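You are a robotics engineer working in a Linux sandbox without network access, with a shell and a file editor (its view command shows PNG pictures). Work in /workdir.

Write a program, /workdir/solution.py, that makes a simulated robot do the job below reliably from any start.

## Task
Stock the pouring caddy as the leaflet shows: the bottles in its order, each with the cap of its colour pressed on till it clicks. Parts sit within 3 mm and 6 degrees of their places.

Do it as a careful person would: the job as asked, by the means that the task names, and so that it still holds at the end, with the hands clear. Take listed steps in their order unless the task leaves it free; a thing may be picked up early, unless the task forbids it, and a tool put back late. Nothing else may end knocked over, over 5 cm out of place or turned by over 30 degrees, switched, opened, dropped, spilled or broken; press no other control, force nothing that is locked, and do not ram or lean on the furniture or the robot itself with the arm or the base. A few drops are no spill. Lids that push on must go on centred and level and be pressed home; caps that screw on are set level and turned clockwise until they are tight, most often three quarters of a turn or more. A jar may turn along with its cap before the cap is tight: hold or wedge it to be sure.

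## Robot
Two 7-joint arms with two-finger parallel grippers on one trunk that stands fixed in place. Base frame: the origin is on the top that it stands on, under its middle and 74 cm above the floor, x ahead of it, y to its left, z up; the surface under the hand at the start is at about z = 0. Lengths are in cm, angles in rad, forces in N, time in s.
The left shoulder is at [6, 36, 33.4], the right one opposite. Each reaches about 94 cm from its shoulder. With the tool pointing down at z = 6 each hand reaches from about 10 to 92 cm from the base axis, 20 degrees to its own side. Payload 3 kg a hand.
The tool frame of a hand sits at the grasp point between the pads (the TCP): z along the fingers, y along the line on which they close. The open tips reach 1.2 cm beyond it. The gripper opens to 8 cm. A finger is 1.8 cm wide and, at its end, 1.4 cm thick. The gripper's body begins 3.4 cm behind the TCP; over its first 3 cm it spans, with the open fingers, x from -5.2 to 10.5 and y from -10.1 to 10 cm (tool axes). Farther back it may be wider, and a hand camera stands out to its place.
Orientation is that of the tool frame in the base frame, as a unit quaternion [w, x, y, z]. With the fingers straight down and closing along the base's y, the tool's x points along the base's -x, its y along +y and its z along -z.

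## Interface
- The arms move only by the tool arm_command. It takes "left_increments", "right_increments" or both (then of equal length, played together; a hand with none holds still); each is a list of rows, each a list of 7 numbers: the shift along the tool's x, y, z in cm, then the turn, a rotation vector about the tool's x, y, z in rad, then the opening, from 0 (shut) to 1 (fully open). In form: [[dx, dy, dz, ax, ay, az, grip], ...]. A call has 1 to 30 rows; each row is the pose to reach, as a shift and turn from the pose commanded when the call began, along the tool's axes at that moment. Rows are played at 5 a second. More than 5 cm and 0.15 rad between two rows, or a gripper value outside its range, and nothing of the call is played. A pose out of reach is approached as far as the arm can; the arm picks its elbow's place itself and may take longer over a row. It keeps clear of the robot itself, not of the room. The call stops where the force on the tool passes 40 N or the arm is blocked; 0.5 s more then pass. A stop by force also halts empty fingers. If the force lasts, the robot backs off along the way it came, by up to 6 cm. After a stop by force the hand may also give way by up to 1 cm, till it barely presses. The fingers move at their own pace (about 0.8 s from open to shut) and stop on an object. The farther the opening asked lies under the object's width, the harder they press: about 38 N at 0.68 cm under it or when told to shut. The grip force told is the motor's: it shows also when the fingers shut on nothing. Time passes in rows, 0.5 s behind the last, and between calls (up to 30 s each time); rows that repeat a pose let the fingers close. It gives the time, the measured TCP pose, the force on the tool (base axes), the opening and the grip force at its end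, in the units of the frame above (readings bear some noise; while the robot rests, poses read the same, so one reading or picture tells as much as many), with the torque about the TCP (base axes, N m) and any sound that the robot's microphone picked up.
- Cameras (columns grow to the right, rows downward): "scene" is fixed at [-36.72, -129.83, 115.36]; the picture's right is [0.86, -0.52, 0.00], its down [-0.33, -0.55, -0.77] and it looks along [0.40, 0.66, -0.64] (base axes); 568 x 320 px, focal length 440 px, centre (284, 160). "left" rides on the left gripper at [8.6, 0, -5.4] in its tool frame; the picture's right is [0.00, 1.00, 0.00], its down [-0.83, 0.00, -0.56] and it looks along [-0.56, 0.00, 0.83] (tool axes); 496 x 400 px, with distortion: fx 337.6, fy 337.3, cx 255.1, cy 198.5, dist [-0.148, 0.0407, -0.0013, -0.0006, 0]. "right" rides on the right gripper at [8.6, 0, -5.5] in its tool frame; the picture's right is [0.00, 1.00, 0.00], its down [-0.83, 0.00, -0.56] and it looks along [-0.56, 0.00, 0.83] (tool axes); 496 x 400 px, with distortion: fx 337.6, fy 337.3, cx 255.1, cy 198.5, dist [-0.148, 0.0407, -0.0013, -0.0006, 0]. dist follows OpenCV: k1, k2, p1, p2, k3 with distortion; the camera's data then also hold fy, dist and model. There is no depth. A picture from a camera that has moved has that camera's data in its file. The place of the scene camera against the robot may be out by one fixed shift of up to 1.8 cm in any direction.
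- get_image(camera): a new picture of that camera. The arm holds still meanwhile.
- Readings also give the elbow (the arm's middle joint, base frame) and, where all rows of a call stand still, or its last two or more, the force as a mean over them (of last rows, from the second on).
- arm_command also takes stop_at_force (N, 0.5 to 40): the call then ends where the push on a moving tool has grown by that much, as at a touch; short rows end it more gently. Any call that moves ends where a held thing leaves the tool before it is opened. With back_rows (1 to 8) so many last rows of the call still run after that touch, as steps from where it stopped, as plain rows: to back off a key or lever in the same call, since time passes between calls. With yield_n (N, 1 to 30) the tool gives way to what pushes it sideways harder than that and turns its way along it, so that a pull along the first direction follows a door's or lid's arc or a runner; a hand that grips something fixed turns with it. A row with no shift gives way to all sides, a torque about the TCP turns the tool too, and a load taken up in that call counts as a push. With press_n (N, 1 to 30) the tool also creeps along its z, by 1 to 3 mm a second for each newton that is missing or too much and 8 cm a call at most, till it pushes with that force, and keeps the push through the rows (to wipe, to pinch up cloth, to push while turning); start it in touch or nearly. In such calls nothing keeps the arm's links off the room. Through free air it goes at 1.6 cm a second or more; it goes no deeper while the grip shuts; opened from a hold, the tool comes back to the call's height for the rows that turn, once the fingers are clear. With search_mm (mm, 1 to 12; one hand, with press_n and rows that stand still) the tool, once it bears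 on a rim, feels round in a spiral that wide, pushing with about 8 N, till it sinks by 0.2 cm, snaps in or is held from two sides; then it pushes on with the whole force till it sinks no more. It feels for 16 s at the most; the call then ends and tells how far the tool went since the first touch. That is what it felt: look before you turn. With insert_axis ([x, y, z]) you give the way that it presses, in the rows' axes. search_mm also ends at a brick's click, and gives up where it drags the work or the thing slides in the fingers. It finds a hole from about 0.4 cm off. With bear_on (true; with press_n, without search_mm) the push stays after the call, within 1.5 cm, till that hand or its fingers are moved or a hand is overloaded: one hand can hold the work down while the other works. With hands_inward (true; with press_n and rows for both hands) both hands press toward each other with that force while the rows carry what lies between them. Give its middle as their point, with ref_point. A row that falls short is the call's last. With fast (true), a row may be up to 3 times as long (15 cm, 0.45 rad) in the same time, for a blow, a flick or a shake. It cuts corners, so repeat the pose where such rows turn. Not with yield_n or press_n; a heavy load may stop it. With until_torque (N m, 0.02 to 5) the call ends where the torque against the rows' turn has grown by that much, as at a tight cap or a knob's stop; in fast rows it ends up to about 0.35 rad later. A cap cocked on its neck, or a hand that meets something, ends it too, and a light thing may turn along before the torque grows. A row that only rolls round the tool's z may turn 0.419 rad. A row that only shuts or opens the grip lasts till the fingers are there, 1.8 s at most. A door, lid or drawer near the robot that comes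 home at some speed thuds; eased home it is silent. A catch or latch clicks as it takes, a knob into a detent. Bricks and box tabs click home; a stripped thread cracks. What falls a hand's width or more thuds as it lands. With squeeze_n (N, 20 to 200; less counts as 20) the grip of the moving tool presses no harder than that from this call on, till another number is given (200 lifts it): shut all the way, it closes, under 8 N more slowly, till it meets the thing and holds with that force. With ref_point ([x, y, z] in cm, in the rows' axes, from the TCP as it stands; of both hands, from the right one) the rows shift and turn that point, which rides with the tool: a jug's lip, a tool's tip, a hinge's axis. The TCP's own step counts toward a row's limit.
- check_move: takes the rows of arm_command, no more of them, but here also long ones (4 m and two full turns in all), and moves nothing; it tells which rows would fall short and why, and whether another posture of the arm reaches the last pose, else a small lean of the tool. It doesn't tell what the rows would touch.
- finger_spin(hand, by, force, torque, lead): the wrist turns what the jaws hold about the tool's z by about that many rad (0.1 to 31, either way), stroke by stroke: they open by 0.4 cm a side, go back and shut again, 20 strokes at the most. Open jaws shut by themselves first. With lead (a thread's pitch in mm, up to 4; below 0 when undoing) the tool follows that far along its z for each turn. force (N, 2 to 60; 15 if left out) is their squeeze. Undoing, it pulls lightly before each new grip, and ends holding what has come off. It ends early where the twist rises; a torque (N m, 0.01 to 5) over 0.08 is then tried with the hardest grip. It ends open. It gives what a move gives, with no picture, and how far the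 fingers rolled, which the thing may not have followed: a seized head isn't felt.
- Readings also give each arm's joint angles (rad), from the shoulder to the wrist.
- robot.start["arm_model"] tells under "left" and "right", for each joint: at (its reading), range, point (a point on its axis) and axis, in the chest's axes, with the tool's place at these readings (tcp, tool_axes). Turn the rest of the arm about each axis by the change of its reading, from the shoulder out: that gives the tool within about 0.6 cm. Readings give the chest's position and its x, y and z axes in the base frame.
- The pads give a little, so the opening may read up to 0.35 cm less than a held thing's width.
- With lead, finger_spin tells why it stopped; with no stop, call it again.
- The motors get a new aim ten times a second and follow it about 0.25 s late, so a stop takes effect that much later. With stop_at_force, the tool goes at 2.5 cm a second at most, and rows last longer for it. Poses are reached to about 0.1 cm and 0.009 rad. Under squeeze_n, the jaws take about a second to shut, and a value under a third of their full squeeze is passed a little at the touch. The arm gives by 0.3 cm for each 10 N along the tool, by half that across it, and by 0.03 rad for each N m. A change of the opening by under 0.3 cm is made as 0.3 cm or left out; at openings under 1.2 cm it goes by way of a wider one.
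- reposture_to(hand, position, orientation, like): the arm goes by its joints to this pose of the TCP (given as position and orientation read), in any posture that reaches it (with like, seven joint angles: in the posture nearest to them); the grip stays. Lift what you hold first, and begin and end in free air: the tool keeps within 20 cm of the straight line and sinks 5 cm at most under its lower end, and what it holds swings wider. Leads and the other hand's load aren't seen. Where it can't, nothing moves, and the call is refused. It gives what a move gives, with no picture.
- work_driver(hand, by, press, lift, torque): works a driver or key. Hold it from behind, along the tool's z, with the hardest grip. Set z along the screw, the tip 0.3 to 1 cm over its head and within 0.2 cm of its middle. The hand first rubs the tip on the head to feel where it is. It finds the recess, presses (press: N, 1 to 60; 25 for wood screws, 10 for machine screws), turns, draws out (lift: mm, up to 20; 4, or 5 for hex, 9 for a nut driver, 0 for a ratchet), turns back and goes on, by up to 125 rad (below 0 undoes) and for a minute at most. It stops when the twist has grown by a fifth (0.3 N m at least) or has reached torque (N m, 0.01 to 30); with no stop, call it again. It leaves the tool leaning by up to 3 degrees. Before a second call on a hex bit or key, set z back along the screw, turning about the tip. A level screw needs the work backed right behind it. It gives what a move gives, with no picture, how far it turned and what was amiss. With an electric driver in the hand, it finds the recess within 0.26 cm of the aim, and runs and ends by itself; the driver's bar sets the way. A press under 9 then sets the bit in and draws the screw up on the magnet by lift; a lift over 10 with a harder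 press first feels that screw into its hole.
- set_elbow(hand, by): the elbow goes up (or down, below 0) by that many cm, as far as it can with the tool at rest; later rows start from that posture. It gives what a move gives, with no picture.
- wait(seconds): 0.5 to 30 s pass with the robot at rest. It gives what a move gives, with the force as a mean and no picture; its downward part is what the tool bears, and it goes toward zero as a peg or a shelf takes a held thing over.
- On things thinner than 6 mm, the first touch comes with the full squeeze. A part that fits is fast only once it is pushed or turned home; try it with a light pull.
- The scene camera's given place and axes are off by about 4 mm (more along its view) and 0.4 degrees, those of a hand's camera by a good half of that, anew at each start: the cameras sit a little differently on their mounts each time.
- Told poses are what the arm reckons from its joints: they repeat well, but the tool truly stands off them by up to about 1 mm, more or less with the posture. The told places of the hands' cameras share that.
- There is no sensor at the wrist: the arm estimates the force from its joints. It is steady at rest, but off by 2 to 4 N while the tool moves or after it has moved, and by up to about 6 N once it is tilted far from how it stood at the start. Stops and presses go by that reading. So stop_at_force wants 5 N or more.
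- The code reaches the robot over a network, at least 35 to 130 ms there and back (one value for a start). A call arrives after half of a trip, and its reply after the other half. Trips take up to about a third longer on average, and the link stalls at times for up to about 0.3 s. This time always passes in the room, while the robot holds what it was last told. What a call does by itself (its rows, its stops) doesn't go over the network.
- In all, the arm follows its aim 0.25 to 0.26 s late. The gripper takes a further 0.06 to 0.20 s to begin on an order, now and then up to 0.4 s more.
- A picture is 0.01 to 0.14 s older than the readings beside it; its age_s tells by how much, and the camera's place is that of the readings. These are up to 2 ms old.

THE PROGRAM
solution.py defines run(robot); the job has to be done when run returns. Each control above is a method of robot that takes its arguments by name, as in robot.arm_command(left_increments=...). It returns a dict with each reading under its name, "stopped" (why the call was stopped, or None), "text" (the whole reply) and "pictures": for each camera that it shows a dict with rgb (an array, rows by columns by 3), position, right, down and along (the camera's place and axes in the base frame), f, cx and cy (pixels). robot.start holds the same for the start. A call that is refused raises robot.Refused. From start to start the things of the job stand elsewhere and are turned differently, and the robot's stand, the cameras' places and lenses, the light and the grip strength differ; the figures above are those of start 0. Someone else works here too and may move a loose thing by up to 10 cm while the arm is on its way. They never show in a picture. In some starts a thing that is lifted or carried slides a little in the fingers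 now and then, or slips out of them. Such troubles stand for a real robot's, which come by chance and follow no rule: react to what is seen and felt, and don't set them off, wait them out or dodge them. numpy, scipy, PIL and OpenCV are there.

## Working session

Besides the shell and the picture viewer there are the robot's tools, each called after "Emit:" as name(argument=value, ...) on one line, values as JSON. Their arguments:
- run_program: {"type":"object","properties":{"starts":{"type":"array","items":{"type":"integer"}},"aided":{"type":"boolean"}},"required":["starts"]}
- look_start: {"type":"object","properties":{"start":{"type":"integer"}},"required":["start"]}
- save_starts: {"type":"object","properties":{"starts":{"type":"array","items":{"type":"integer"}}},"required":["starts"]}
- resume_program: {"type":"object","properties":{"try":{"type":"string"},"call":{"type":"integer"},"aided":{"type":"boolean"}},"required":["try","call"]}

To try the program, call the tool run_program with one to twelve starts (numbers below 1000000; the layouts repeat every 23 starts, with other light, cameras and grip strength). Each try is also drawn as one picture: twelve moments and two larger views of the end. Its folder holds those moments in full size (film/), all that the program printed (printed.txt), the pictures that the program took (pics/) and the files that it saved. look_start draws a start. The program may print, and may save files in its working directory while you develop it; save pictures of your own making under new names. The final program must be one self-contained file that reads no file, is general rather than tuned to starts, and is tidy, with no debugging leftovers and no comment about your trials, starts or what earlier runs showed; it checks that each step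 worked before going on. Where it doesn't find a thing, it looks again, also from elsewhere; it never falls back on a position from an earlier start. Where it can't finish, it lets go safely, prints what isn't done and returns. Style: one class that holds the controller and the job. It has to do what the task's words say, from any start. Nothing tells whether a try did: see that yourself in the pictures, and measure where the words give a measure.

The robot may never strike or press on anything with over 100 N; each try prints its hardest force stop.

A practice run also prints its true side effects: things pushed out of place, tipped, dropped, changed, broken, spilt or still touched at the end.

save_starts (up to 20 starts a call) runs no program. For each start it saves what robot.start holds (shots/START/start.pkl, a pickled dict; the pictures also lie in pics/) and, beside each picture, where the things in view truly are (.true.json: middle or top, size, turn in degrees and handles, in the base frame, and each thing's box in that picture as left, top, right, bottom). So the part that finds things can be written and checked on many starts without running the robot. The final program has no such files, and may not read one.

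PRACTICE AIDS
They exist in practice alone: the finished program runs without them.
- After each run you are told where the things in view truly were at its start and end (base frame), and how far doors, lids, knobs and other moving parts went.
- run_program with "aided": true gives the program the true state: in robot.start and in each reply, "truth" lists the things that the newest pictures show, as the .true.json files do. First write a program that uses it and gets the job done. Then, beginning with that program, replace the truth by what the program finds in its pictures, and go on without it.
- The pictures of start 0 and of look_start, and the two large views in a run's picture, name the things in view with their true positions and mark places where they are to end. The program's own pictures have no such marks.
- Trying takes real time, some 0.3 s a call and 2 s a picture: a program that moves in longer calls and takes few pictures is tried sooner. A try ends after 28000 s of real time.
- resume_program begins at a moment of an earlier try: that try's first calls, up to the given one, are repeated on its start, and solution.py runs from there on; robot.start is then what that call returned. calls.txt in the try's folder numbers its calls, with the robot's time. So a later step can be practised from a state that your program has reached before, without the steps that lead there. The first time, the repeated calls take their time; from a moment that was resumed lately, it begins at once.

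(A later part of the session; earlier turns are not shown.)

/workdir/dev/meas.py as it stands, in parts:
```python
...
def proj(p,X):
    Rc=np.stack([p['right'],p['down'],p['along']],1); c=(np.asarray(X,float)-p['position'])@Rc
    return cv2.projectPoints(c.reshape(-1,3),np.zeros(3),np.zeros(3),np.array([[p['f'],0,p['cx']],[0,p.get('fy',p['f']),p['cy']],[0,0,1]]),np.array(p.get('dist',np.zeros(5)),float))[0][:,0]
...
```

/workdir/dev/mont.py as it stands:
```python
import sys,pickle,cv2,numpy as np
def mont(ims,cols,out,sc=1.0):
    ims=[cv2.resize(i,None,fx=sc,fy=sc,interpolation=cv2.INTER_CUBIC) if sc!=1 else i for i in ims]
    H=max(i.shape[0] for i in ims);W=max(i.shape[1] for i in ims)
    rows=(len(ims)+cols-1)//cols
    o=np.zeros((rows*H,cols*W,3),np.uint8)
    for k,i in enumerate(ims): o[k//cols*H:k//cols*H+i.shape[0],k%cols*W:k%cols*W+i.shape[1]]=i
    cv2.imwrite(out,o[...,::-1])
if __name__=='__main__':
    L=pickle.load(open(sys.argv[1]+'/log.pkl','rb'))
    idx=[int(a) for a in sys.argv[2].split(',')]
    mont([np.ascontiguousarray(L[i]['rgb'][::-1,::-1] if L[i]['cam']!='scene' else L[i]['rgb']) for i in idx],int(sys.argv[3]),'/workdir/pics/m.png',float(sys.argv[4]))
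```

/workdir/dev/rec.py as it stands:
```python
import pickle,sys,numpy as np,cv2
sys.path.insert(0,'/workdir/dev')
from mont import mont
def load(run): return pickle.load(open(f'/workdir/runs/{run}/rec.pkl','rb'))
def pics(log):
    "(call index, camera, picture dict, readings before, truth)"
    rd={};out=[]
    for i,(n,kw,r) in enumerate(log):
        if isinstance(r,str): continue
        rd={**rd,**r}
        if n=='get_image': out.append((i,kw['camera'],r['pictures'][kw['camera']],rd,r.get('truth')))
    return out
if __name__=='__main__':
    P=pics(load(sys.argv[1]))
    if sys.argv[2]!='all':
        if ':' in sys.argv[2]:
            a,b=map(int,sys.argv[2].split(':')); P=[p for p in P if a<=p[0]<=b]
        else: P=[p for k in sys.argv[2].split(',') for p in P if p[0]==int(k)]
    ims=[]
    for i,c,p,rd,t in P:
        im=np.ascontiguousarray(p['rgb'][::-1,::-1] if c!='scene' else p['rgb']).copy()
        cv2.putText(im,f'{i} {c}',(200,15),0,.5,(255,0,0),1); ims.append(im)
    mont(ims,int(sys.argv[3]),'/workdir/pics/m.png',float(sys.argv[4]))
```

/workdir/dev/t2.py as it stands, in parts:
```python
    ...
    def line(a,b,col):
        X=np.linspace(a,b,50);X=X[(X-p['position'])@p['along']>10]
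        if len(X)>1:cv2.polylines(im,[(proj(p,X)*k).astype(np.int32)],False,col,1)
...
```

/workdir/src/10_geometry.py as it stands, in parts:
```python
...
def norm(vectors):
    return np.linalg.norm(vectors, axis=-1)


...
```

Emit:
run_program(starts=[13,14,15,16,17,18,19,20,21,22], aided=true)

```text
start 13: the program ran to its end; ended at 65 s after 52 calls; force stops 0; side effects: none; picture: runs/009_start13/film.png
truly, at the start (base frame, cm): pouring caddy middle [30.4, 17.9, 2.1], turned -87.0 degrees; red paint bottle middle [42.7, 52.1, 4.9], turned 8.0 degrees; orange paint bottle middle [47.4, 40.5, 4.9], turned -174.0 degrees; green paint bottle middle [16.1, 4.6, 4.9], turned 123.0 degrees; blue paint bottle middle [38.8, 40.2, 4.9], turned -102.0 degrees; purple paint bottle middle [25.5, 41.8, 4.9], turned -177.0 degrees; split cup middle [47.0, 1.5, 2.5], turned 172.0 degrees; cup divider middle [45.6, 25.6, 3.8], turned -88.0 degrees; paint stirrer middle [46.0, 15.8, 6.3], turned 2.0 degrees; cup divider middle [45.8, 20.6, 3.8], turned -88.0 degrees; paint stirrer middle [46.2, 10.8, 6.3], turned 2.0 degrees; measuring cup middle [49.1, -5.7, 2.4], turned -28.0 degrees; flower strainer middle [33.0, -9.6, 2.7], turned -156.0 degrees; small black canvas middle [46.1, -18.3, 0.9], turned -167.0 degrees; red spout cap middle [3.8, -8.7, 0.9], turned -66.0 degrees; orange spout cap middle [37.9, -16.1, 0.9], turned 47.0 degrees
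truly, at the end (base frame, cm): pouring caddy middle [30.4, 17.9, 2.1], turned -87.0 degrees; red paint bottle middle [42.7, 52.1, 4.9], turned 8.0 degrees; orange paint bottle middle [47.4, 40.5, 4.9], turned -174.0 degrees; green paint bottle middle [16.1, 4.6, 4.9], turned 123.0 degrees; blue paint bottle middle [38.8, 40.2, 4.9], turned -102.0 degrees; split cup middle [47.0, 1.5, 2.5], turned 172.0 degrees; cup divider middle [45.6, 25.6, 3.8], turned -88.0 degrees; paint stirrer middle [46.0, 15.8, 6.3], turned 2.0 degrees; cup divider middle [45.8, 20.6, 3.8], turned -88.0 degrees; paint stirrer middle [46.2, 10.8, 6.3], turned 2.0 degrees; measuring cup middle [49.1, -5.7, 2.4], turned -28.0 degrees; flower strainer middle [33.0, -9.6, 2.7], turned -156.0 degrees; small black canvas middle [46.1, -18.3, 0.9], turned -167.0 degrees; red spout cap middle [3.8, -8.7, 0.9], turned -66.0 degrees; orange spout cap middle [37.9, -16.1, 0.9], turned 47.0 degrees; yellow spout cap middle [29.2, -20.2, 0.9], turned 5.0 degrees

start 14: the program ran to its end; ended at 66 s after 52 calls; force stops 0; side effects: none; picture: runs/009_start14/film.png
truly, at the start (base frame, cm): pouring caddy middle [30.9, -17.8, 2.1], turned -86.0 degrees; red paint bottle middle [18.0, 10.2, 4.9], turned -119.0 degrees; orange paint bottle middle [22.7, 24.0, 4.9], turned -51.0 degrees; yellow paint bottle middle [46.4, 29.6, 4.9], turned -26.0 degrees; green paint bottle middle [9.1, -1.2, 4.9], turned 165.0 degrees; blue paint bottle middle [37.5, 31.4, 4.9], turned 19.0 degrees; purple paint bottle middle [56.0, 20.0, 4.9], turned -93.0 degrees; split cup middle [32.3, -42.6, 2.5], turned 121.0 degrees; cup divider middle [48.0, 1.6, 3.8], turned -101.0 degrees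; paint stirrer middle [45.2, -13.0, 6.3], turned -11.0 degrees; measuring cup middle [46.8, -50.9, 2.4], turned 117.0 degrees; flower strainer middle [52.9, -43.0, 2.7], turned -136.0 degrees; small black canvas middle [28.9, -54.5, 0.9], turned -156.0 degrees; orange spout cap middle [18.5, -13.5, 0.9], turned 136.0 degrees; yellow spout cap middle [50.8, -21.0, 0.9], turned -14.0 degrees; green spout cap middle [39.4, -47.8, 0.9], turned -73.0 degrees
truly, at the end (base frame, cm): pouring caddy middle [30.9, -17.8, 2.1], turned -86.0 degrees; red paint bottle middle [18.0, 10.2, 4.9], turned -119.0 degrees; orange paint bottle middle [22.7, 24.0, 4.9], turned -51.0 degrees; yellow paint bottle middle [46.4, 29.6, 4.9], turned -26.0 degrees; green paint bottle middle [9.1, -1.2, 4.9], turned 165.0 degrees; blue paint bottle middle [37.5, 31.4, 4.9], turned 19.0 degrees; purple paint bottle middle [56.0, 20.0, 4.9], turned -93.0 degrees; split cup middle [32.3, -42.6, 2.5], turned 121.0 degrees; cup divider middle [48.0, 1.6, 3.8], turned -101.0 degrees; paint stirrer middle [46.1, -8.1, 6.3], turned -11.0 degrees; cup divider middle [47.0, -3.3, 3.8], turned -101.0 degrees; paint stirrer middle [45.2, -13.0, 6.3], turned -11.0 degrees; measuring cup middle [46.8, -50.9, 2.4], turned 117.0 degrees; flower strainer middle [52.9, -43.0, 2.7], turned -136.0 degrees; small black canvas middle [28.9, -54.5, 0.9], turned -156.0 degrees; orange spout cap middle [18.5, -13.5, 0.9], turned 136.0 degrees

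start 15: the program ran to its end; ended at 61 s after 52 calls; force stops 0; side effects: none; picture: runs/009_start15/film.png
truly, at the start (base frame, cm): pouring caddy middle [31.1, -9.8, 2.1], turned -90.0 degrees; red paint bottle middle [24.4, 22.9, 4.9], turned 96.0 degrees; orange paint bottle middle [58.7, 12.4, 4.9], turned 171.0 degrees; yellow paint bottle middle [53.7, 18.8, 4.9], turned 106.0 degrees; green paint bottle middle [15.6, -9.1, 4.9], turned 126.0 degrees; blue paint bottle middle [16.2, 5.2, 4.9], turned -129.0 degrees; purple paint bottle middle [19.3, 17.3, 4.9], turned 80.0 degrees; split cup middle [17.2, -53.5, 2.5], turned 27.0 degrees; cup divider middle [45.0, -1.1, 3.8], turned -89.0 degrees; paint stirrer middle [45.2, -10.9, 6.3], turned 1.0 degrees; cup divider middle [45.1, -6.1, 3.8], turned -89.0 degrees; paint stirrer middle [45.3, -15.9, 6.3], turned 1.0 degrees; measuring cup middle [13.4, -22.1, 2.4], turned 51.0 degrees; flower strainer middle [24.3, -43.1, 2.7], turned -122.0 degrees; small black canvas middle [43.7, -35.4, 0.9], turned -112.0 degrees; red spout cap middle [46.8, -47.2, 0.9], turned -130.0 degrees
truly, at the end (base frame, cm): pouring caddy middle [31.1, -9.8, 2.1], turned -90.0 degrees; red paint bottle middle [24.4, 22.9, 4.9], turned 96.0 degrees; orange paint bottle middle [58.7, 12.4, 4.9], turned 171.0 degrees; yellow paint bottle middle [53.7, 18.8, 4.9], turned 106.0 degrees; green paint bottle middle [15.6, -9.1, 4.9], turned 126.0 degrees; blue paint bottle middle [16.2, 5.2, 4.9], turned -129.0 degrees; purple paint bottle middle [19.3, 17.3, 4.9], turned 80.0 degrees; split cup middle [17.2, -53.5, 2.5], turned 27.0 degrees; cup divider middle [45.0, -1.1, 3.8], turned -89.0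 degrees; paint stirrer middle [45.2, -10.9, 6.3], turned 1.0 degrees; cup divider middle [45.1, -6.1, 3.8], turned -89.0 degrees; paint stirrer middle [45.3, -15.9, 6.3], turned 1.0 degrees; measuring cup middle [13.4, -22.1, 2.4], turned 51.0 degrees; flower strainer middle [24.3, -43.1, 2.7], turned -122.0 degrees; small black canvas middle [43.7, -35.4, 0.9], turned -112.0 degrees; red spout cap middle [46.8, -47.2, 0.9], turned -130.0 degrees

start 16: the program crashed; ended at 17 s after 13 calls; force stops 0; side effects: none; picture: runs/009_start16/film.png
truly, at the start (base frame, cm): pouring caddy middle [31.6, -2.2, 2.1], turned -89.0 degrees; red paint bottle middle [18.5, 14.3, 4.9], turned -104.0 degrees; orange paint bottle middle [44.0, 16.2, 4.9], turned -33.0 degrees; yellow paint bottle middle [22.0, 34.3, 4.9], turned -106.0 degrees; green paint bottle middle [11.3, 1.0, 4.9], turned -139.0 degrees; purple paint bottle middle [36.9, 33.5, 4.9], turned -49.0 degrees; split cup middle [41.2, -31.4, 2.5], turned 148.0 degrees; cup divider middle [44.7, 5.6, 3.8], turned -92.0 degrees; paint stirrer middle [44.3, -4.2, 6.3], turned -2.0 degrees; cup divider middle [44.5, 0.6, 3.8], turned -92.0 degrees; paint stirrer middle [44.1, -9.2, 6.3], turned -2.0 degrees; measuring cup middle [17.0, -24.8, 2.4], turned -146.0 degrees; small black canvas middle [43.2, -44.9, 0.9], turned 164.0 degrees; red spout cap middle [24.8, -33.2, 0.9], turned -2.0 degrees; orange spout cap middle [33.1, -32.6, 0.9], turned -159.0 degrees; yellow spout cap middle [25.0, -26.2, 0.9], turned -160.0 degrees
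truly, at the end (base frame, cm): pouring caddy middle [31.6, -2.2, 2.1], turned -89.0 degrees; red paint bottle middle [18.5, 14.3, 4.9], turned -104.0 degrees; orange paint bottle middle [44.0, 16.2, 4.9], turned -33.0 degrees; yellow paint bottle middle [22.0, 34.3, 4.9], turned -106.0 degrees; purple paint bottle middle [36.9, 33.5, 4.9], turned -49.0 degrees; split cup middle [41.2, -31.4, 2.5], turned 148.0 degrees; cup divider middle [44.7, 5.6, 3.8], turned -92.0 degrees; paint stirrer middle [44.3, -4.2, 6.3], turned -2.0 degrees; cup divider middle [44.5, 0.6, 3.8], turned -92.0 degrees; paint stirrer middle [44.1, -9.2, 6.3], turned -2.0 degrees; measuring cup middle [17.0, -24.8, 2.4], turned -146.0 degrees; red spout cap middle [24.8, -33.2, 0.9], turned -2.0 degrees; orange spout cap middle [33.1, -32.6, 0.9], turned -159.0 degrees; yellow spout cap middle [25.0, -26.2, 0.9], turned -160.0 degrees; green spout cap middle [29.1, -38.8, 0.9], turned -153.0 degrees; blue spout cap middle [16.9, -40.6, 0.9], turned 176.0 degrees
  [13] t=16.8 STOP reposture_to: stopped (left hand): the arm was blocked (hand on something outside); the commanded pose is now the measured one
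Traceback (most recent call last):
  File "solution.py", line 441, in run
    try: Dev(rec).go()
         ~~~~~~~~~~~^^
  File "solution.py", line 435, in go
    for x,y in [(44,0),(44,27),(44,54),(44,81),(16,81),(20,54),(20,27),(18,0)]: self.view('left',(x,y,0),45)
                                                                                ~~~~~~~~~^^^^^^^^^^^^^^^^^^^
  File "solution.py", line 429, in view
    self.travel(hand,q)
    ~~~~~~~~~~~^^^^^^^^
  File "solution.py", line 383, in travel
    raise Setback(stopped)
<run_path>.Setback: stopped (left hand): the arm was blocked (hand on something outside); the commanded pose is now the measured one

start 17: the program ran to its end; ended at 69 s after 54 calls; force stops 0; side effects: none; picture: runs/009_start17/film.png
truly, at the start (base frame, cm): pouring caddy middle [31.0, 27.0, 2.1], turned -90.0 degrees; red paint bottle middle [18.5, 30.0, 4.9], turned 134.0 degrees; orange paint bottle middle [29.1, 51.7, 4.9], turned -88.0 degrees; yellow paint bottle middle [17.4, 21.5, 4.9], turned 62.0 degrees; green paint bottle middle [49.9, 40.4, 4.9], turned -65.0 degrees; blue paint bottle middle [43.8, 45.3, 4.9], turned -2.0 degrees; purple paint bottle middle [39.0, 55.0, 4.9], turned 104.0 degrees; split cup middle [35.8, 0.8, 2.5], turned -162.0 degrees; cup divider middle [44.5, 34.1, 3.8], turned -86.0 degrees; paint stirrer middle [45.1, 24.3, 6.3], turned 4.0 degrees; cup divider middle [44.8, 29.1, 3.8], turned -86.0 degrees; paint stirrer middle [45.5, 19.3, 6.3], turned 4.0 degrees; measuring cup middle [5.6, 13.3, 2.4], turned 53.0 degrees; flower strainer middle [58.6, -4.4, 2.7], turned -141.0 degrees; small black canvas middle [34.3, -10.6, 0.9], turned -41.0 degrees; red spout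 cap middle [13.2, 5.1, 0.9], turned 11.0 degrees
truly, at the end (base frame, cm): pouring caddy middle [31.0, 27.0, 2.1], turned -90.0 degrees; red paint bottle middle [18.5, 30.0, 4.9], turned 134.0 degrees; orange paint bottle middle [29.1, 51.7, 4.9], turned -88.0 degrees; yellow paint bottle middle [17.4, 21.5, 4.9], turned 62.0 degrees; green paint bottle middle [49.9, 40.4, 4.9], turned -65.0 degrees; blue paint bottle middle [43.8, 45.3, 4.9], turned -2.0 degrees; purple paint bottle middle [39.0, 55.0, 4.9], turned 104.0 degrees; split cup middle [35.8, 0.8, 2.5], turned -162.0 degrees; cup divider middle [44.5, 34.1, 3.8], turned -86.0 degrees; paint stirrer middle [45.1, 24.3, 6.3], turned 4.0 degrees; cup divider middle [44.8, 29.1, 3.8], turned -86.0 degrees; paint stirrer middle [45.5, 19.3, 6.3], turned 4.0 degrees; measuring cup middle [5.6, 13.3, 2.4], turned 53.0 degrees; flower strainer middle [58.6, -4.4, 2.7], turned -141.0 degrees; small black canvas middle [34.3, -10.6, 0.9], turned -41.0 degrees; red spout cap middle [13.2, 5.1, 0.9], turned 11.0 degrees

start 18: the program ran to its end; ended at 66 s after 52 calls; force stops 0; side effects: none; picture: runs/009_start18/film.png
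truly, at the start (base frame, cm): pouring caddy middle [30.5, 5.5, 2.1], turned -90.0 degrees; red paint bottle middle [15.6, 4.8, 4.9], turned -17.0 degrees; orange paint bottle middle [36.3, 33.3, 4.9], turned 166.0 degrees; yellow paint bottle middle [29.3, 44.2, 4.9], turned 145.0 degrees; green paint bottle middle [51.9, 40.3, 4.9], turned -67.0 degrees; blue paint bottle middle [13.3, 22.0, 4.9], turned -53.0 degrees; purple paint bottle middle [45.8, 32.9, 4.9], turned -38.0 degrees; split cup middle [43.0, -34.4, 2.5], turned -101.0 degrees; paint stirrer middle [45.1, 7.9, 6.3], turned 7.0 degrees; paint stirrer middle [45.7, 2.9, 6.3], turned 7.0 degrees; measuring cup middle [11.6, -18.0, 2.4], turned 122.0 degrees; flower strainer middle [44.7, -11.0, 2.7], turned 133.0 degrees; small black canvas middle [50.2, -22.1, 0.9], turned 73.0 degrees; red spout cap middle [37.7, -27.2, 0.9], turned -102.0 degrees; orange spout cap middle [15.1, 11.2, 0.9], turned -39.0 degrees; yellow spout cap middle [37.1, -21.0, 0.9], turned 21.0 degrees
truly, at the end (base frame, cm): pouring caddy middle [30.5, 5.5, 2.1], turned -90.0 degrees; red paint bottle middle [15.6, 4.8, 4.9], turned -17.0 degrees; orange paint bottle middle [36.3, 33.3, 4.9], turned 166.0 degrees; yellow paint bottle middle [29.3, 44.2, 4.9], turned 145.0 degrees; green paint bottle middle [51.9, 40.3, 4.9], turned -67.0 degrees; blue paint bottle middle [13.3, 22.0, 4.9], turned -53.0 degrees; purple paint bottle middle [45.8, 32.9, 4.9], turned -38.0 degrees; split cup middle [43.0, -34.4, 2.5], turned -101.0 degrees; cup divider middle [43.8, 17.6, 3.8], turned -83.0 degrees; paint stirrer middle [45.1, 7.9, 6.3], turned 7.0 degrees; cup divider middle [44.4, 12.6, 3.8], turned -83.0 degrees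; paint stirrer middle [45.7, 2.9, 6.3], turned 7.0 degrees; measuring cup middle [11.6, -18.0, 2.4], turned 122.0 degrees; flower strainer middle [44.7, -11.0, 2.7], turned 133.0 degrees; small black canvas middle [50.2, -22.1, 0.9], turned 73.0 degrees; red spout cap middle [37.7, -27.2, 0.9], turned -102.0 degrees

start 19: the program ran to its end; ended at 63 s after 52 calls; force stops 0; side effects: none; picture: runs/009_start19/film.png
truly, at the start (base frame, cm): pouring caddy middle [30.6, 16.7, 2.1], turned -89.0 degrees; red paint bottle middle [26.2, 54.4, 4.9], turned 59.0 degrees; orange paint bottle middle [49.7, 35.3, 4.9], turned 133.0 degrees; yellow paint bottle middle [50.5, 56.1, 4.9], turned -158.0 degrees; green paint bottle middle [36.9, 50.0, 4.9], turned -14.0 degrees; blue paint bottle middle [41.3, 39.4, 4.9], turned 139.0 degrees; purple paint bottle middle [17.9, 20.0, 4.9], turned 70.0 degrees; split cup middle [57.5, -11.9, 2.5], turned -122.0 degrees; cup divider middle [43.1, 29.1, 3.8], turned -87.0 degrees; paint stirrer middle [43.6, 19.3, 6.3], turned 3.0 degrees; cup divider middle [43.4, 24.1, 3.8], turned -87.0 degrees; paint stirrer middle [43.8, 14.3, 6.3], turned 3.0 degrees; measuring cup middle [23.1, -8.3, 2.4], turned 178.0 degrees; flower strainer middle [36.9, -12.2, 2.7], turned 58.0 degrees; small black canvas middle [15.8, -24.8, 0.9], turned -113.0 degrees; red spout cap middle [8.7, -4.4, 0.9], turned 2.0 degrees
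truly, at the end (base frame, cm): pouring caddy middle [30.6, 16.7, 2.1], turned -89.0 degrees; red paint bottle middle [26.2, 54.4, 4.9], turned 59.0 degrees; orange paint bottle middle [49.7, 35.3, 4.9], turned 133.0 degrees; yellow paint bottle middle [50.5, 56.1, 4.9], turned -158.0 degrees; green paint bottle middle [36.9, 50.0, 4.9], turned -14.0 degrees; blue paint bottle middle [41.3, 39.4, 4.9], turned 139.0 degrees; purple paint bottle middle [17.9, 20.0, 4.9], turned 70.0 degrees; split cup middle [57.5, -11.9, 2.5], turned -122.0 degrees; cup divider middle [43.1, 29.1, 3.8], turned -87.0 degrees; paint stirrer middle [43.6, 19.3, 6.3], turned 3.0 degrees; cup divider middle [43.4, 24.1, 3.8], turned -87.0 degrees; paint stirrer middle [43.8, 14.3, 6.3], turned 3.0 degrees; measuring cup middle [23.1, -8.3, 2.4], turned 178.0 degrees; flower strainer middle [36.9, -12.2, 2.7], turned 58.0 degrees; small black canvas middle [15.8, -24.8, 0.9], turned -113.0 degrees; red spout cap middle [8.7, -4.4, 0.9], turned 2.0 degrees

start 20: the program ran to its end; ended at 64 s after 52 calls; force stops 0; side effects: none; picture: runs/009_start20/film.png
truly, at the start (base frame, cm): pouring caddy middle [31.0, 7.0, 2.1], turned -90.0 degrees; red paint bottle middle [27.1, 33.3, 4.9], turned -56.0 degrees; orange paint bottle middle [52.1, 40.9, 4.9], turned -131.0 degrees; yellow paint bottle middle [43.8, 47.6, 4.9], turned -106.0 degrees; green paint bottle middle [35.3, 32.9, 4.9], turned -104.0 degrees; blue paint bottle middle [29.5, 40.1, 4.9], turned -178.0 degrees; split cup middle [35.2, -24.2, 2.5], turned -117.0 degrees; cup divider middle [44.0, 14.5, 3.8], turned -90.0 degrees; paint stirrer middle [44.0, 4.7, 6.3], turned 0.0 degrees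; cup divider middle [44.0, 9.5, 3.8], turned -90.0 degrees; paint stirrer middle [44.0, -0.3, 6.3], turned 0.0 degrees; measuring cup middle [56.4, -21.6, 2.4], turned -110.0 degrees; flower strainer middle [45.8, -24.0, 2.7], turned -37.0 degrees; small black canvas middle [57.9, -30.5, 0.9], turned -2.0 degrees; red spout cap middle [30.6, -16.0, 0.9], turned -148.0 degrees; yellow spout cap middle [45.6, -6.7, 0.9], turned 101.0 degrees
truly, at the end (base frame, cm): pouring caddy middle [31.0, 7.0, 2.1], turned -90.0 degrees; red paint bottle middle [27.1, 33.3, 4.9], turned -56.0 degrees; orange paint bottle middle [52.1, 40.9, 4.9], turned -131.0 degrees; yellow paint bottle middle [43.8, 47.6, 4.9], turned -106.0 degrees; green paint bottle middle [35.3, 32.9, 4.9], turned -104.0 degrees; blue paint bottle middle [29.5, 40.1, 4.9], turned -178.0 degrees; purple paint bottle middle [9.9, 7.2, 4.9], turned -112.0 degrees; split cup middle [35.2, -24.2, 2.5], turned -117.0 degrees; cup divider middle [44.0, 14.5, 3.8], turned -90.0 degrees; paint stirrer middle [44.0, 4.7, 6.3], turned 0.0 degrees; cup divider middle [44.0, 9.5, 3.8], turned -90.0 degrees; paint stirrer middle [44.0, -0.3, 6.3], turned 0.0 degrees; measuring cup middle [56.4, -21.6, 2.4], turned -110.0 degrees; flower strainer middle [45.8, -24.0, 2.7], turned -37.0 degrees; small black canvas middle [57.9, -30.5, 0.9], turned -2.0 degrees; red spout cap middle [30.6, -16.0, 0.9], turned -148.0 degrees

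start 21: the program ran to its end; ended at 66 s after 54 calls; force stops 0; side effects: none; picture: runs/009_start21/film.png
truly, at the start (base frame, cm): pouring caddy middle [31.0, 42.0, 2.1], turned -90.0 degrees; red paint bottle middle [16.1, 45.1, 4.9], turned -36.0 degrees; orange paint bottle middle [44.1, 59.1, 4.9], turned 119.0 degrees; yellow paint bottle middle [55.7, 69.8, 4.9], turned -142.0 degrees; green paint bottle middle [38.6, 67.9, 4.9], turned -122.0 degrees; blue paint bottle middle [15.4, 54.9, 4.9], turned 163.0 degrees; purple paint bottle middle [22.9, 69.9, 4.9], turned 97.0 degrees; split cup middle [35.9, 18.5, 2.5], turned -85.0 degrees; cup divider middle [45.0, 44.9, 3.8], turned -89.0 degrees; paint stirrer middle [45.2, 35.1, 6.3], turned 1.0 degrees; cup divider middle [45.1, 39.9, 3.8], turned -89.0 degrees; paint stirrer middle [45.3, 30.1, 6.3], turned 1.0 degrees; flower strainer middle [56.1, 13.5, 2.7], turned 0.0 degrees; small black canvas middle [17.6, 6.1, 0.9], turned -82.0 degrees; red spout cap middle [41.8, 20.1, 0.9], turned 94.0 degrees; orange spout cap middle [45.7, -0.1, 0.9], turned 156.0 degrees
truly, at the end (base frame, cm): pouring caddy middle [31.0, 42.0, 2.1], turned -90.0 degrees; red paint bottle middle [16.1, 45.1, 4.9], turned -36.0 degrees; orange paint bottle middle [44.1, 59.1, 4.9], turned 119.0 degrees; yellow paint bottle middle [55.7, 69.8, 4.9], turned -142.0 degrees; green paint bottle middle [38.6, 67.9, 4.9], turned -122.0 degrees; blue paint bottle middle [15.4, 54.9, 4.9], turned 163.0 degrees; purple paint bottle middle [22.9, 69.9, 4.9], turned 97.0 degrees; split cup middle [35.9, 18.5, 2.5], turned -85.0 degrees; cup divider middle [45.0, 44.9, 3.8], turned -89.0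 degrees; paint stirrer middle [45.2, 35.1, 6.3], turned 1.0 degrees; cup divider middle [45.1, 39.9, 3.8], turned -89.0 degrees; paint stirrer middle [45.3, 30.1, 6.3], turned 1.0 degrees; measuring cup middle [7.5, 20.2, 2.4], turned -127.0 degrees; flower strainer middle [56.1, 13.5, 2.7], turned 0.0 degrees; small black canvas middle [17.6, 6.1, 0.9], turned -82.0 degrees; red spout cap middle [41.8, 20.1, 0.9], turned 94.0 degrees

start 22: the program ran to its end; ended at 69 s after 54 calls; force stops 0; side effects: none; picture: runs/009_start22/film.png
truly, at the start (base frame, cm): pouring caddy middle [31.0, 47.0, 2.1], turned -90.0 degrees; red paint bottle middle [20.4, 48.0, 4.9], turned 0.0 degrees; orange paint bottle middle [41.5, 70.9, 4.9], turned 34.0 degrees; yellow paint bottle middle [10.0, 81.4, 4.9], turned 109.0 degrees; green paint bottle middle [27.5, 76.6, 4.9], turned -146.0 degrees; blue paint bottle middle [11.1, 68.8, 4.9], turned -119.0 degrees; purple paint bottle middle [40.6, 81.1, 4.9], turned 49.0 degrees; split cup middle [30.9, 13.2, 2.5], turned 29.0 degrees; cup divider middle [44.6, 55.7, 3.8], turned -77.0 degrees; paint stirrer middle [46.9, 46.1, 6.3], turned 13.0 degrees; cup divider middle [45.8, 50.8, 3.8], turned -77.0 degrees; paint stirrer middle [48.1, 41.3, 6.3], turned 13.0 degrees; measuring cup middle [18.2, 26.1, 2.4], turned -141.0 degrees; flower strainer middle [44.3, 7.4, 2.7], turned -12.0 degrees; small black canvas middle [47.1, 30.4, 0.9], turned 33.0 degrees; orange spout cap middle [38.2, 19.8, 0.9], turned -179.0 degrees
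truly, at the end (base frame, cm): pouring caddy middle [31.0, 47.0, 2.1], turned -90.0 degrees; red paint bottle middle [20.4, 48.0, 4.9], turned 0.0 degrees; orange paint bottle middle [41.5, 70.9, 4.9], turned 34.0 degrees; yellow paint bottle middle [10.0, 81.4, 4.9], turned 109.0 degrees; green paint bottle middle [27.5, 76.6, 4.9], turned -146.0 degrees; blue paint bottle middle [11.1, 68.8, 4.9], turned -119.0 degrees; purple paint bottle middle [40.6, 81.1, 4.9], turned 49.0 degrees; split cup middle [30.9, 13.2, 2.5], turned 29.0 degrees; cup divider middle [44.6, 55.7, 3.8], turned -77.0 degrees; paint stirrer middle [46.9, 46.1, 6.3], turned 13.0 degrees; cup divider middle [45.8, 50.8, 3.8], turned -77.0 degrees; paint stirrer middle [48.1, 41.3, 6.3], turned 13.0 degrees; measuring cup middle [18.2, 26.1, 2.4], turned -141.0 degrees; flower strainer middle [44.3, 7.4, 2.7], turned -12.0 degrees; small black canvas middle [47.1, 30.4, 0.9], turned 33.0 degrees; red spout cap middle [9.1, 23.9, 0.9], turned 137.0 degrees
```

```bash
cd /workdir; ls runs
```

```text
003_start0
004_start0
005_start0
006_start0
007_start0
007_start9
008_start1
008_start10
008_start11
008_start12
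008_start2
008_start3
008_start4
008_start5
008_start6
008_start7
008_start8
009_start13
009_start14
009_start15
009_start16
009_start17
009_start18
009_start19
009_start20
009_start21
009_start22
```

```bash
cd /workdir && cat > dev/t5.py <<'E'
import sys; sys.path.insert(0,'dev')
from rec import *
for r in ['008_start1','009_start16']:
    L=load(r)
    for i,(n,kw,rp) in enumerate(L):
        if n=='reposture_to': print(i,kw['hand'],np.round(kw['position'],1),np.round(kw['like'],2),'->',rp[kw['hand']+'_position'],rp[kw['hand']+'_joint angles'],rp[kw['hand']+'_wrist_force'],rp['clock'])
    print(L[-1][2]['text'])
E
python3 dev/t5.py; ls runs/008_start1/film
```

```text
5 right [ 43.3 -64.7  42.4] [-0.66 -0.3   0.    2.16  0.    1.26 -0.41] -> [43.3, -64.75, 42.36] [-0.656, -0.295, -0.002, 2.159, 0.002, 1.257, -0.41] [-1.4, 0.3, -1.6] 7.5
6 right [ 20.4 -88.   44.6] [-1.3 -0.1  0.   1.9  0.   1.3 -0.8] -> [20.59, -87.93, 44.62] [-1.309, -0.099, 0.01, 1.901, 0.005, 1.3, -0.803] [-0.7, -0.4, -0.4] 10.1
7 left [47.4  2.  35.6] [ 0.84  0.13 -0.35  1.86  0.54  1.52  0.88] -> [47.48, 1.98, 35.62] [0.789, 0.131, -0.298, 1.859, 0.532, 1.522, 0.881] [0.4, 1.8, 1.2] 11.8
10 left [47.4 29.  35.6] [ 0.56 -0.1  -0.53  2.09  0.26  1.65  0.53] -> [47.37, 29.02, 35.55] [0.517, -0.101, -0.482, 2.093, 0.267, 1.646, 0.525] [1.2, 0.0, 0.0] 14.3
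13 left [47.4 56.  35.6] [ 0.12  0.13 -0.62  1.83  0.08  1.8   0.  ] -> [48.03, 48.92, 35.52] [0.295, 0.037, -0.651, 1.936, 0.113, 1.756, 0.134] [1.2, 1.7, 1.7] 17.8
clock: 17.8
left_position: [48.03, 48.92, 35.52]
left_orientation: [-0.279, -0.241, 0.926, -0.077]
left_wrist_force: [1.2, 1.7, 1.7]
left_torque: [0.03, 0.07, 0.11]
left_finger_gap: 7.99
left_finger_force: 0.0
left_joint angles: [0.295, 0.037, -0.651, 1.936, 0.113, 1.756, 0.134]
left_elbow: [14.91, 38.52, 64.7]
right_position: [20.68, -87.88, 44.6]
right_orientation: [0.011, 0.245, 0.969, -0.016]
right_wrist_force: [-1.0, -0.9, -1.7]
right_torque: [0.05, -0.24, -0.02]
right_finger_gap: 7.99
right_finger_force: 0.1
right_joint angles: [-1.306, -0.101, 0.009, 1.902, 0.005, 1.3, -0.801]
right_elbow: [7.41, -40.81, 65.7]
the left wrist leant on something, up to 67 N
chest position: [0.0, 0.01, 33.4]
chest axes: [[1.0, 0.0, 0.0], [0.0, 1.0, 0.0], [0.0, 0.0, 1.0]]
hardest press of base, trunk or arm so far: 54 N
stops so far: 1
stopped (left hand): the arm was blocked (hand on something outside); the commanded pose is now the measured one
5 right [ 43.5 -64.4  42.4] [-0.66 -0.3   0.01  2.16  0.    1.26 -0.4 ] -> [43.48, -64.45, 42.45] [-0.653, -0.295, 0.002, 2.155, 0.005, 1.264, -0.407] [0.1, 1.4, -1.2] 7.3
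6 right [ 20.4 -88.   44.6] [-1.3 -0.1  0.   1.9  0.   1.3 -0.8] -> [20.52, -87.92, 44.62] [-1.29, -0.101, -0.007, 1.902, -0.003, 1.299, -0.799] [-0.6, 0.2, -1.0] 9.9
7 left [47.4  2.  35.6] [ 0.84  0.13 -0.35  1.86  0.54  1.52  0.88] -> [47.41, 1.96, 35.6] [0.789, 0.127, -0.297, 1.862, 0.532, 1.517, 0.881] [-1.7, 1.1, 1.4] 11.5
10 left [47.4 29.  35.6] [ 0.56 -0.1  -0.53  2.09  0.26  1.65  0.53] -> [47.36, 29.04, 35.61] [0.515, -0.101, -0.482, 2.093, 0.269, 1.649, 0.522] [-1.0, -0.2, 1.1] 13.8
13 left [47.4 56.  35.6] [ 0.12  0.13 -0.62  1.83  0.08  1.8   0.  ] -> [48.68, 49.7, 35.69] [0.283, 0.079, -0.658, 1.892, 0.124, 1.778, 0.096] [-0.5, -0.1, 1.5] 16.8
clock: 16.8
left_position: [48.68, 49.7, 35.69]
left_orientation: [-0.282, -0.234, 0.927, -0.078]
left_wrist_force: [-0.5, -0.1, 1.5]
left_torque: [0.06, -0.03, -0.23]
left_finger_gap: 7.99
left_finger_force: 0.0
left_joint angles: [0.283, 0.079, -0.658, 1.892, 0.124, 1.778, 0.096]
left_elbow: [16.01, 38.3, 64.41]
right_position: [20.65, -87.95, 44.64]
right_orientation: [0.01, 0.246, 0.969, -0.019]
right_wrist_force: [-0.6, 1.5, -0.2]
right_torque: [-0.01, -0.06, -0.01]
right_finger_gap: 7.99
right_finger_force: 0.1
right_joint angles: [-1.288, -0.099, -0.007, 1.901, -0.002, 1.3, -0.798]
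right_elbow: [7.41, -40.9, 65.71]
the left wrist leant on something, up to 45 N
chest position: [0.02, 0.0, 33.41]
chest axes: [[1.0, 0.0, 0.0001], [0.0, 1.0, 0.0], [-0.0001, 0.0, 1.0]]
hardest press of base, trunk or arm so far: 43 N
stops so far: 1
stopped (left hand): the arm was blocked (hand on something outside); the commanded pose is now the measured one
00_0s.png
01_0s.png
02_6s.png
03_6s.png
04_6s.png
05_12s.png
06_12s.png
07_18s.png
08_18s.png
09_18s.png
10_18s.png
11_18s.png
```

View /workdir/runs/008_start1/film.png

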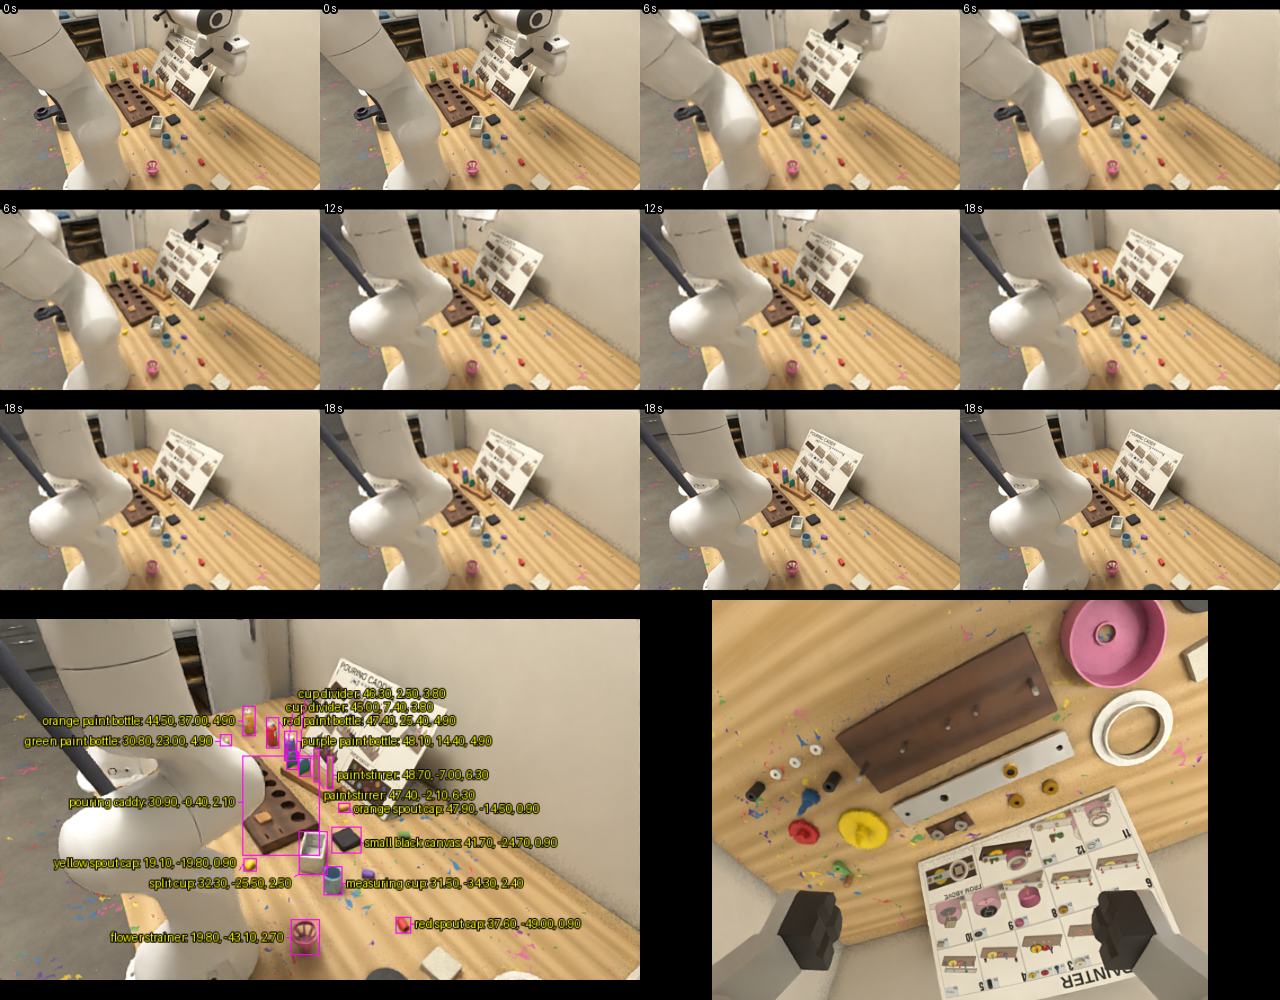

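```bash
cd /workdir
cat > dev/data.py <<'E'
import sys,glob,re,json; sys.path.insert(0,'/workdir/dev')
from rec import *
def survey(s): return load(sorted(glob.glob(f'/workdir/runs/00[789]_start{s}'))[-1].split('/')[-1])
def truth(s):
    d={}
    L=[r['truth'] for n,k,r in survey(s) if isinstance(r,dict) and r.get('truth')]
    L+=[json.load(open(f'/workdir/shots/{s}/pics/000_{c}.true.json'))['things'] for c in ['scene','left','right']]
    for T in L:
        for t in (T['things'] if isinstance(T,dict) else T): d.setdefault((t['name'],tuple(np.round(np.array(t['centre'])/1.0)) if t['name'] in('cup divider','paint stirrer') else 0),t)
    return list(d.values())
E
cat > dev/t6.py <<'E'
from data import *
from meas import proj
ims=[]
for s in [int(a) for a in sys.argv[1:]]:
    T=truth(s); cad=[t for t in T if t['name']=='pouring caddy'][0]['centre']
    X,Y=np.meshgrid(np.arange(85,-25,-.25),np.arange(cad[1]+75,cad[1]-65,-.25),indexing='ij')
    P=np.stack([X,Y,0*X],-1).reshape(-1,3); best=np.full(len(P),1e9); out=np.zeros((len(P),3),np.uint8)
    for i,c,p,rd,t in pics(survey(s)):
        if c=='scene': continue
        uv=proj(p,P); d=np.linalg.norm(P-p['position'],axis=1)
        ok=(uv[:,0]>0)&(uv[:,0]<495)&(uv[:,1]>0)&(uv[:,1]<399)&(d<70)&~((uv[:,1]>285)&(abs(uv[:,0]-255)>115))&(d<best)
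        out[ok]=p['rgb'][uv[ok,1].astype(int),uv[ok,0].astype(int)]; best[ok]=d[ok]
    im=out.reshape(X.shape+(3,)).copy()
    for x in range(-20,85,10): cv2.putText(im,str(x),(0,int((85-x)*4)),0,.35,(255,0,0)); cv2.line(im,(0,int((85-x)*4)),(20,int((85-x)*4)),(255,0,0))
    for y in range(-80,130,10): cv2.putText(im,str(y),(int((cad[1]+75-y)*4),435),0,.35,(255,0,0))
    cv2.putText(im,f'start {s}',(30,20),0,.6,(255,0,0),2); ims.append(im)
mont(ims,3,'/workdir/pics/m.png',1)
E
python3 dev/t6.py 0 2 5 8 11 13 14 15 20
```

```text
(no output)
```

View /workdir/pics/m.png

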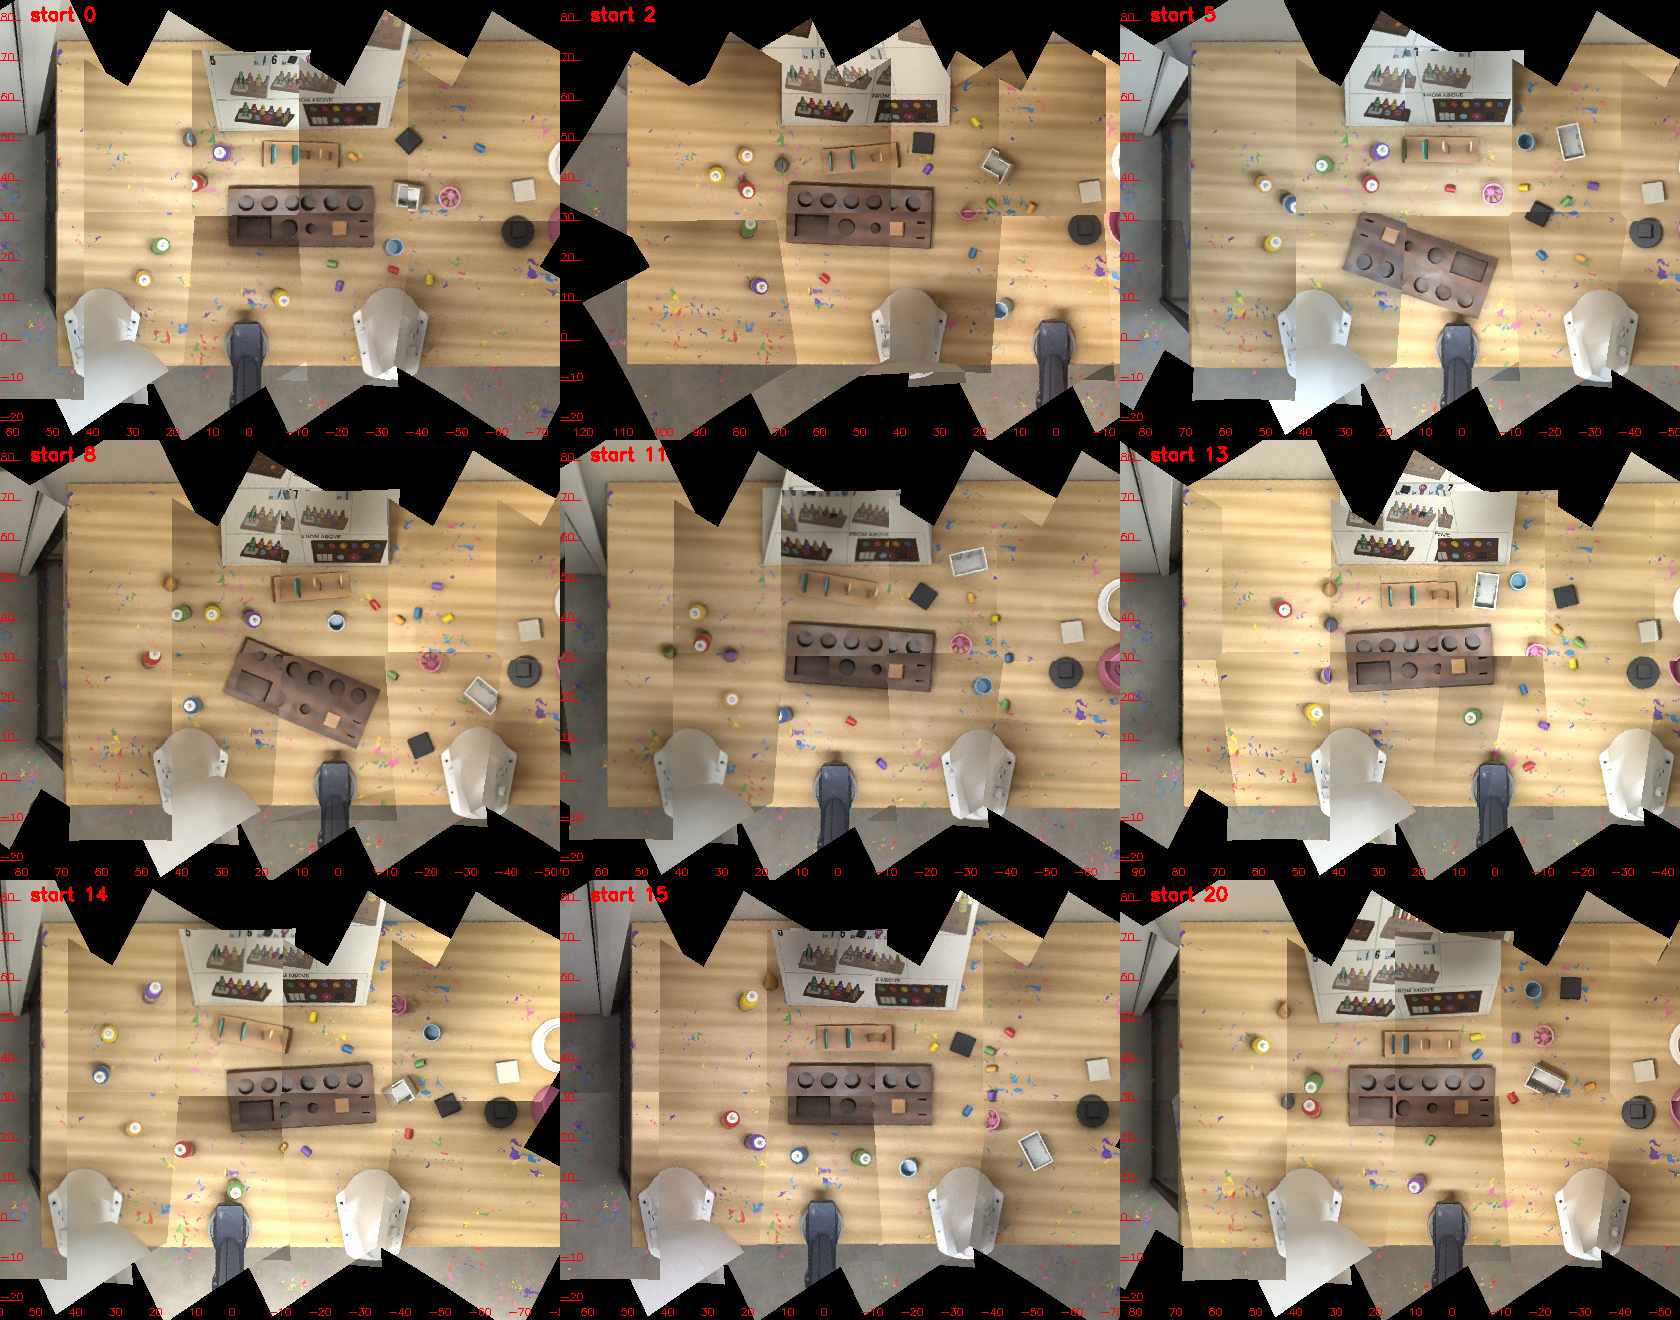

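```bash
cd /workdir && python3 - <<'E'
import sys; sys.path.insert(0,'dev')
from data import *
ims=[]
for s,ks in((0,(2,3,4,5)),(14,(7,12)),(8,(13,)),(11,(13,)),(20,(13,))):
    P=pics(survey(s))
    for k in ks:
        p=P[k][2]; print(s,k,p['position']); ims.append(np.ascontiguousarray(p['rgb'][::-1,::-1] if P[k][1]!='scene' else p['rgb']))
mont(ims,3,'pics/m.png',1)
E
```

```text
0 2 [44.11 53.87 45.01]
0 3 [44.1  80.92 44.98]
0 4 [16.11 80.99 44.99]
0 5 [20.06 54.03 44.98]
14 7 [17.94  0.06 45.01]
14 12 [1.782e+01 3.000e-02 4.496e+01]
8 13 [-1.13 76.7  62.6 ]
11 13 [  2.79  -9.32 106.7 ]
20 13 [ 0.42 86.22 56.69]
```

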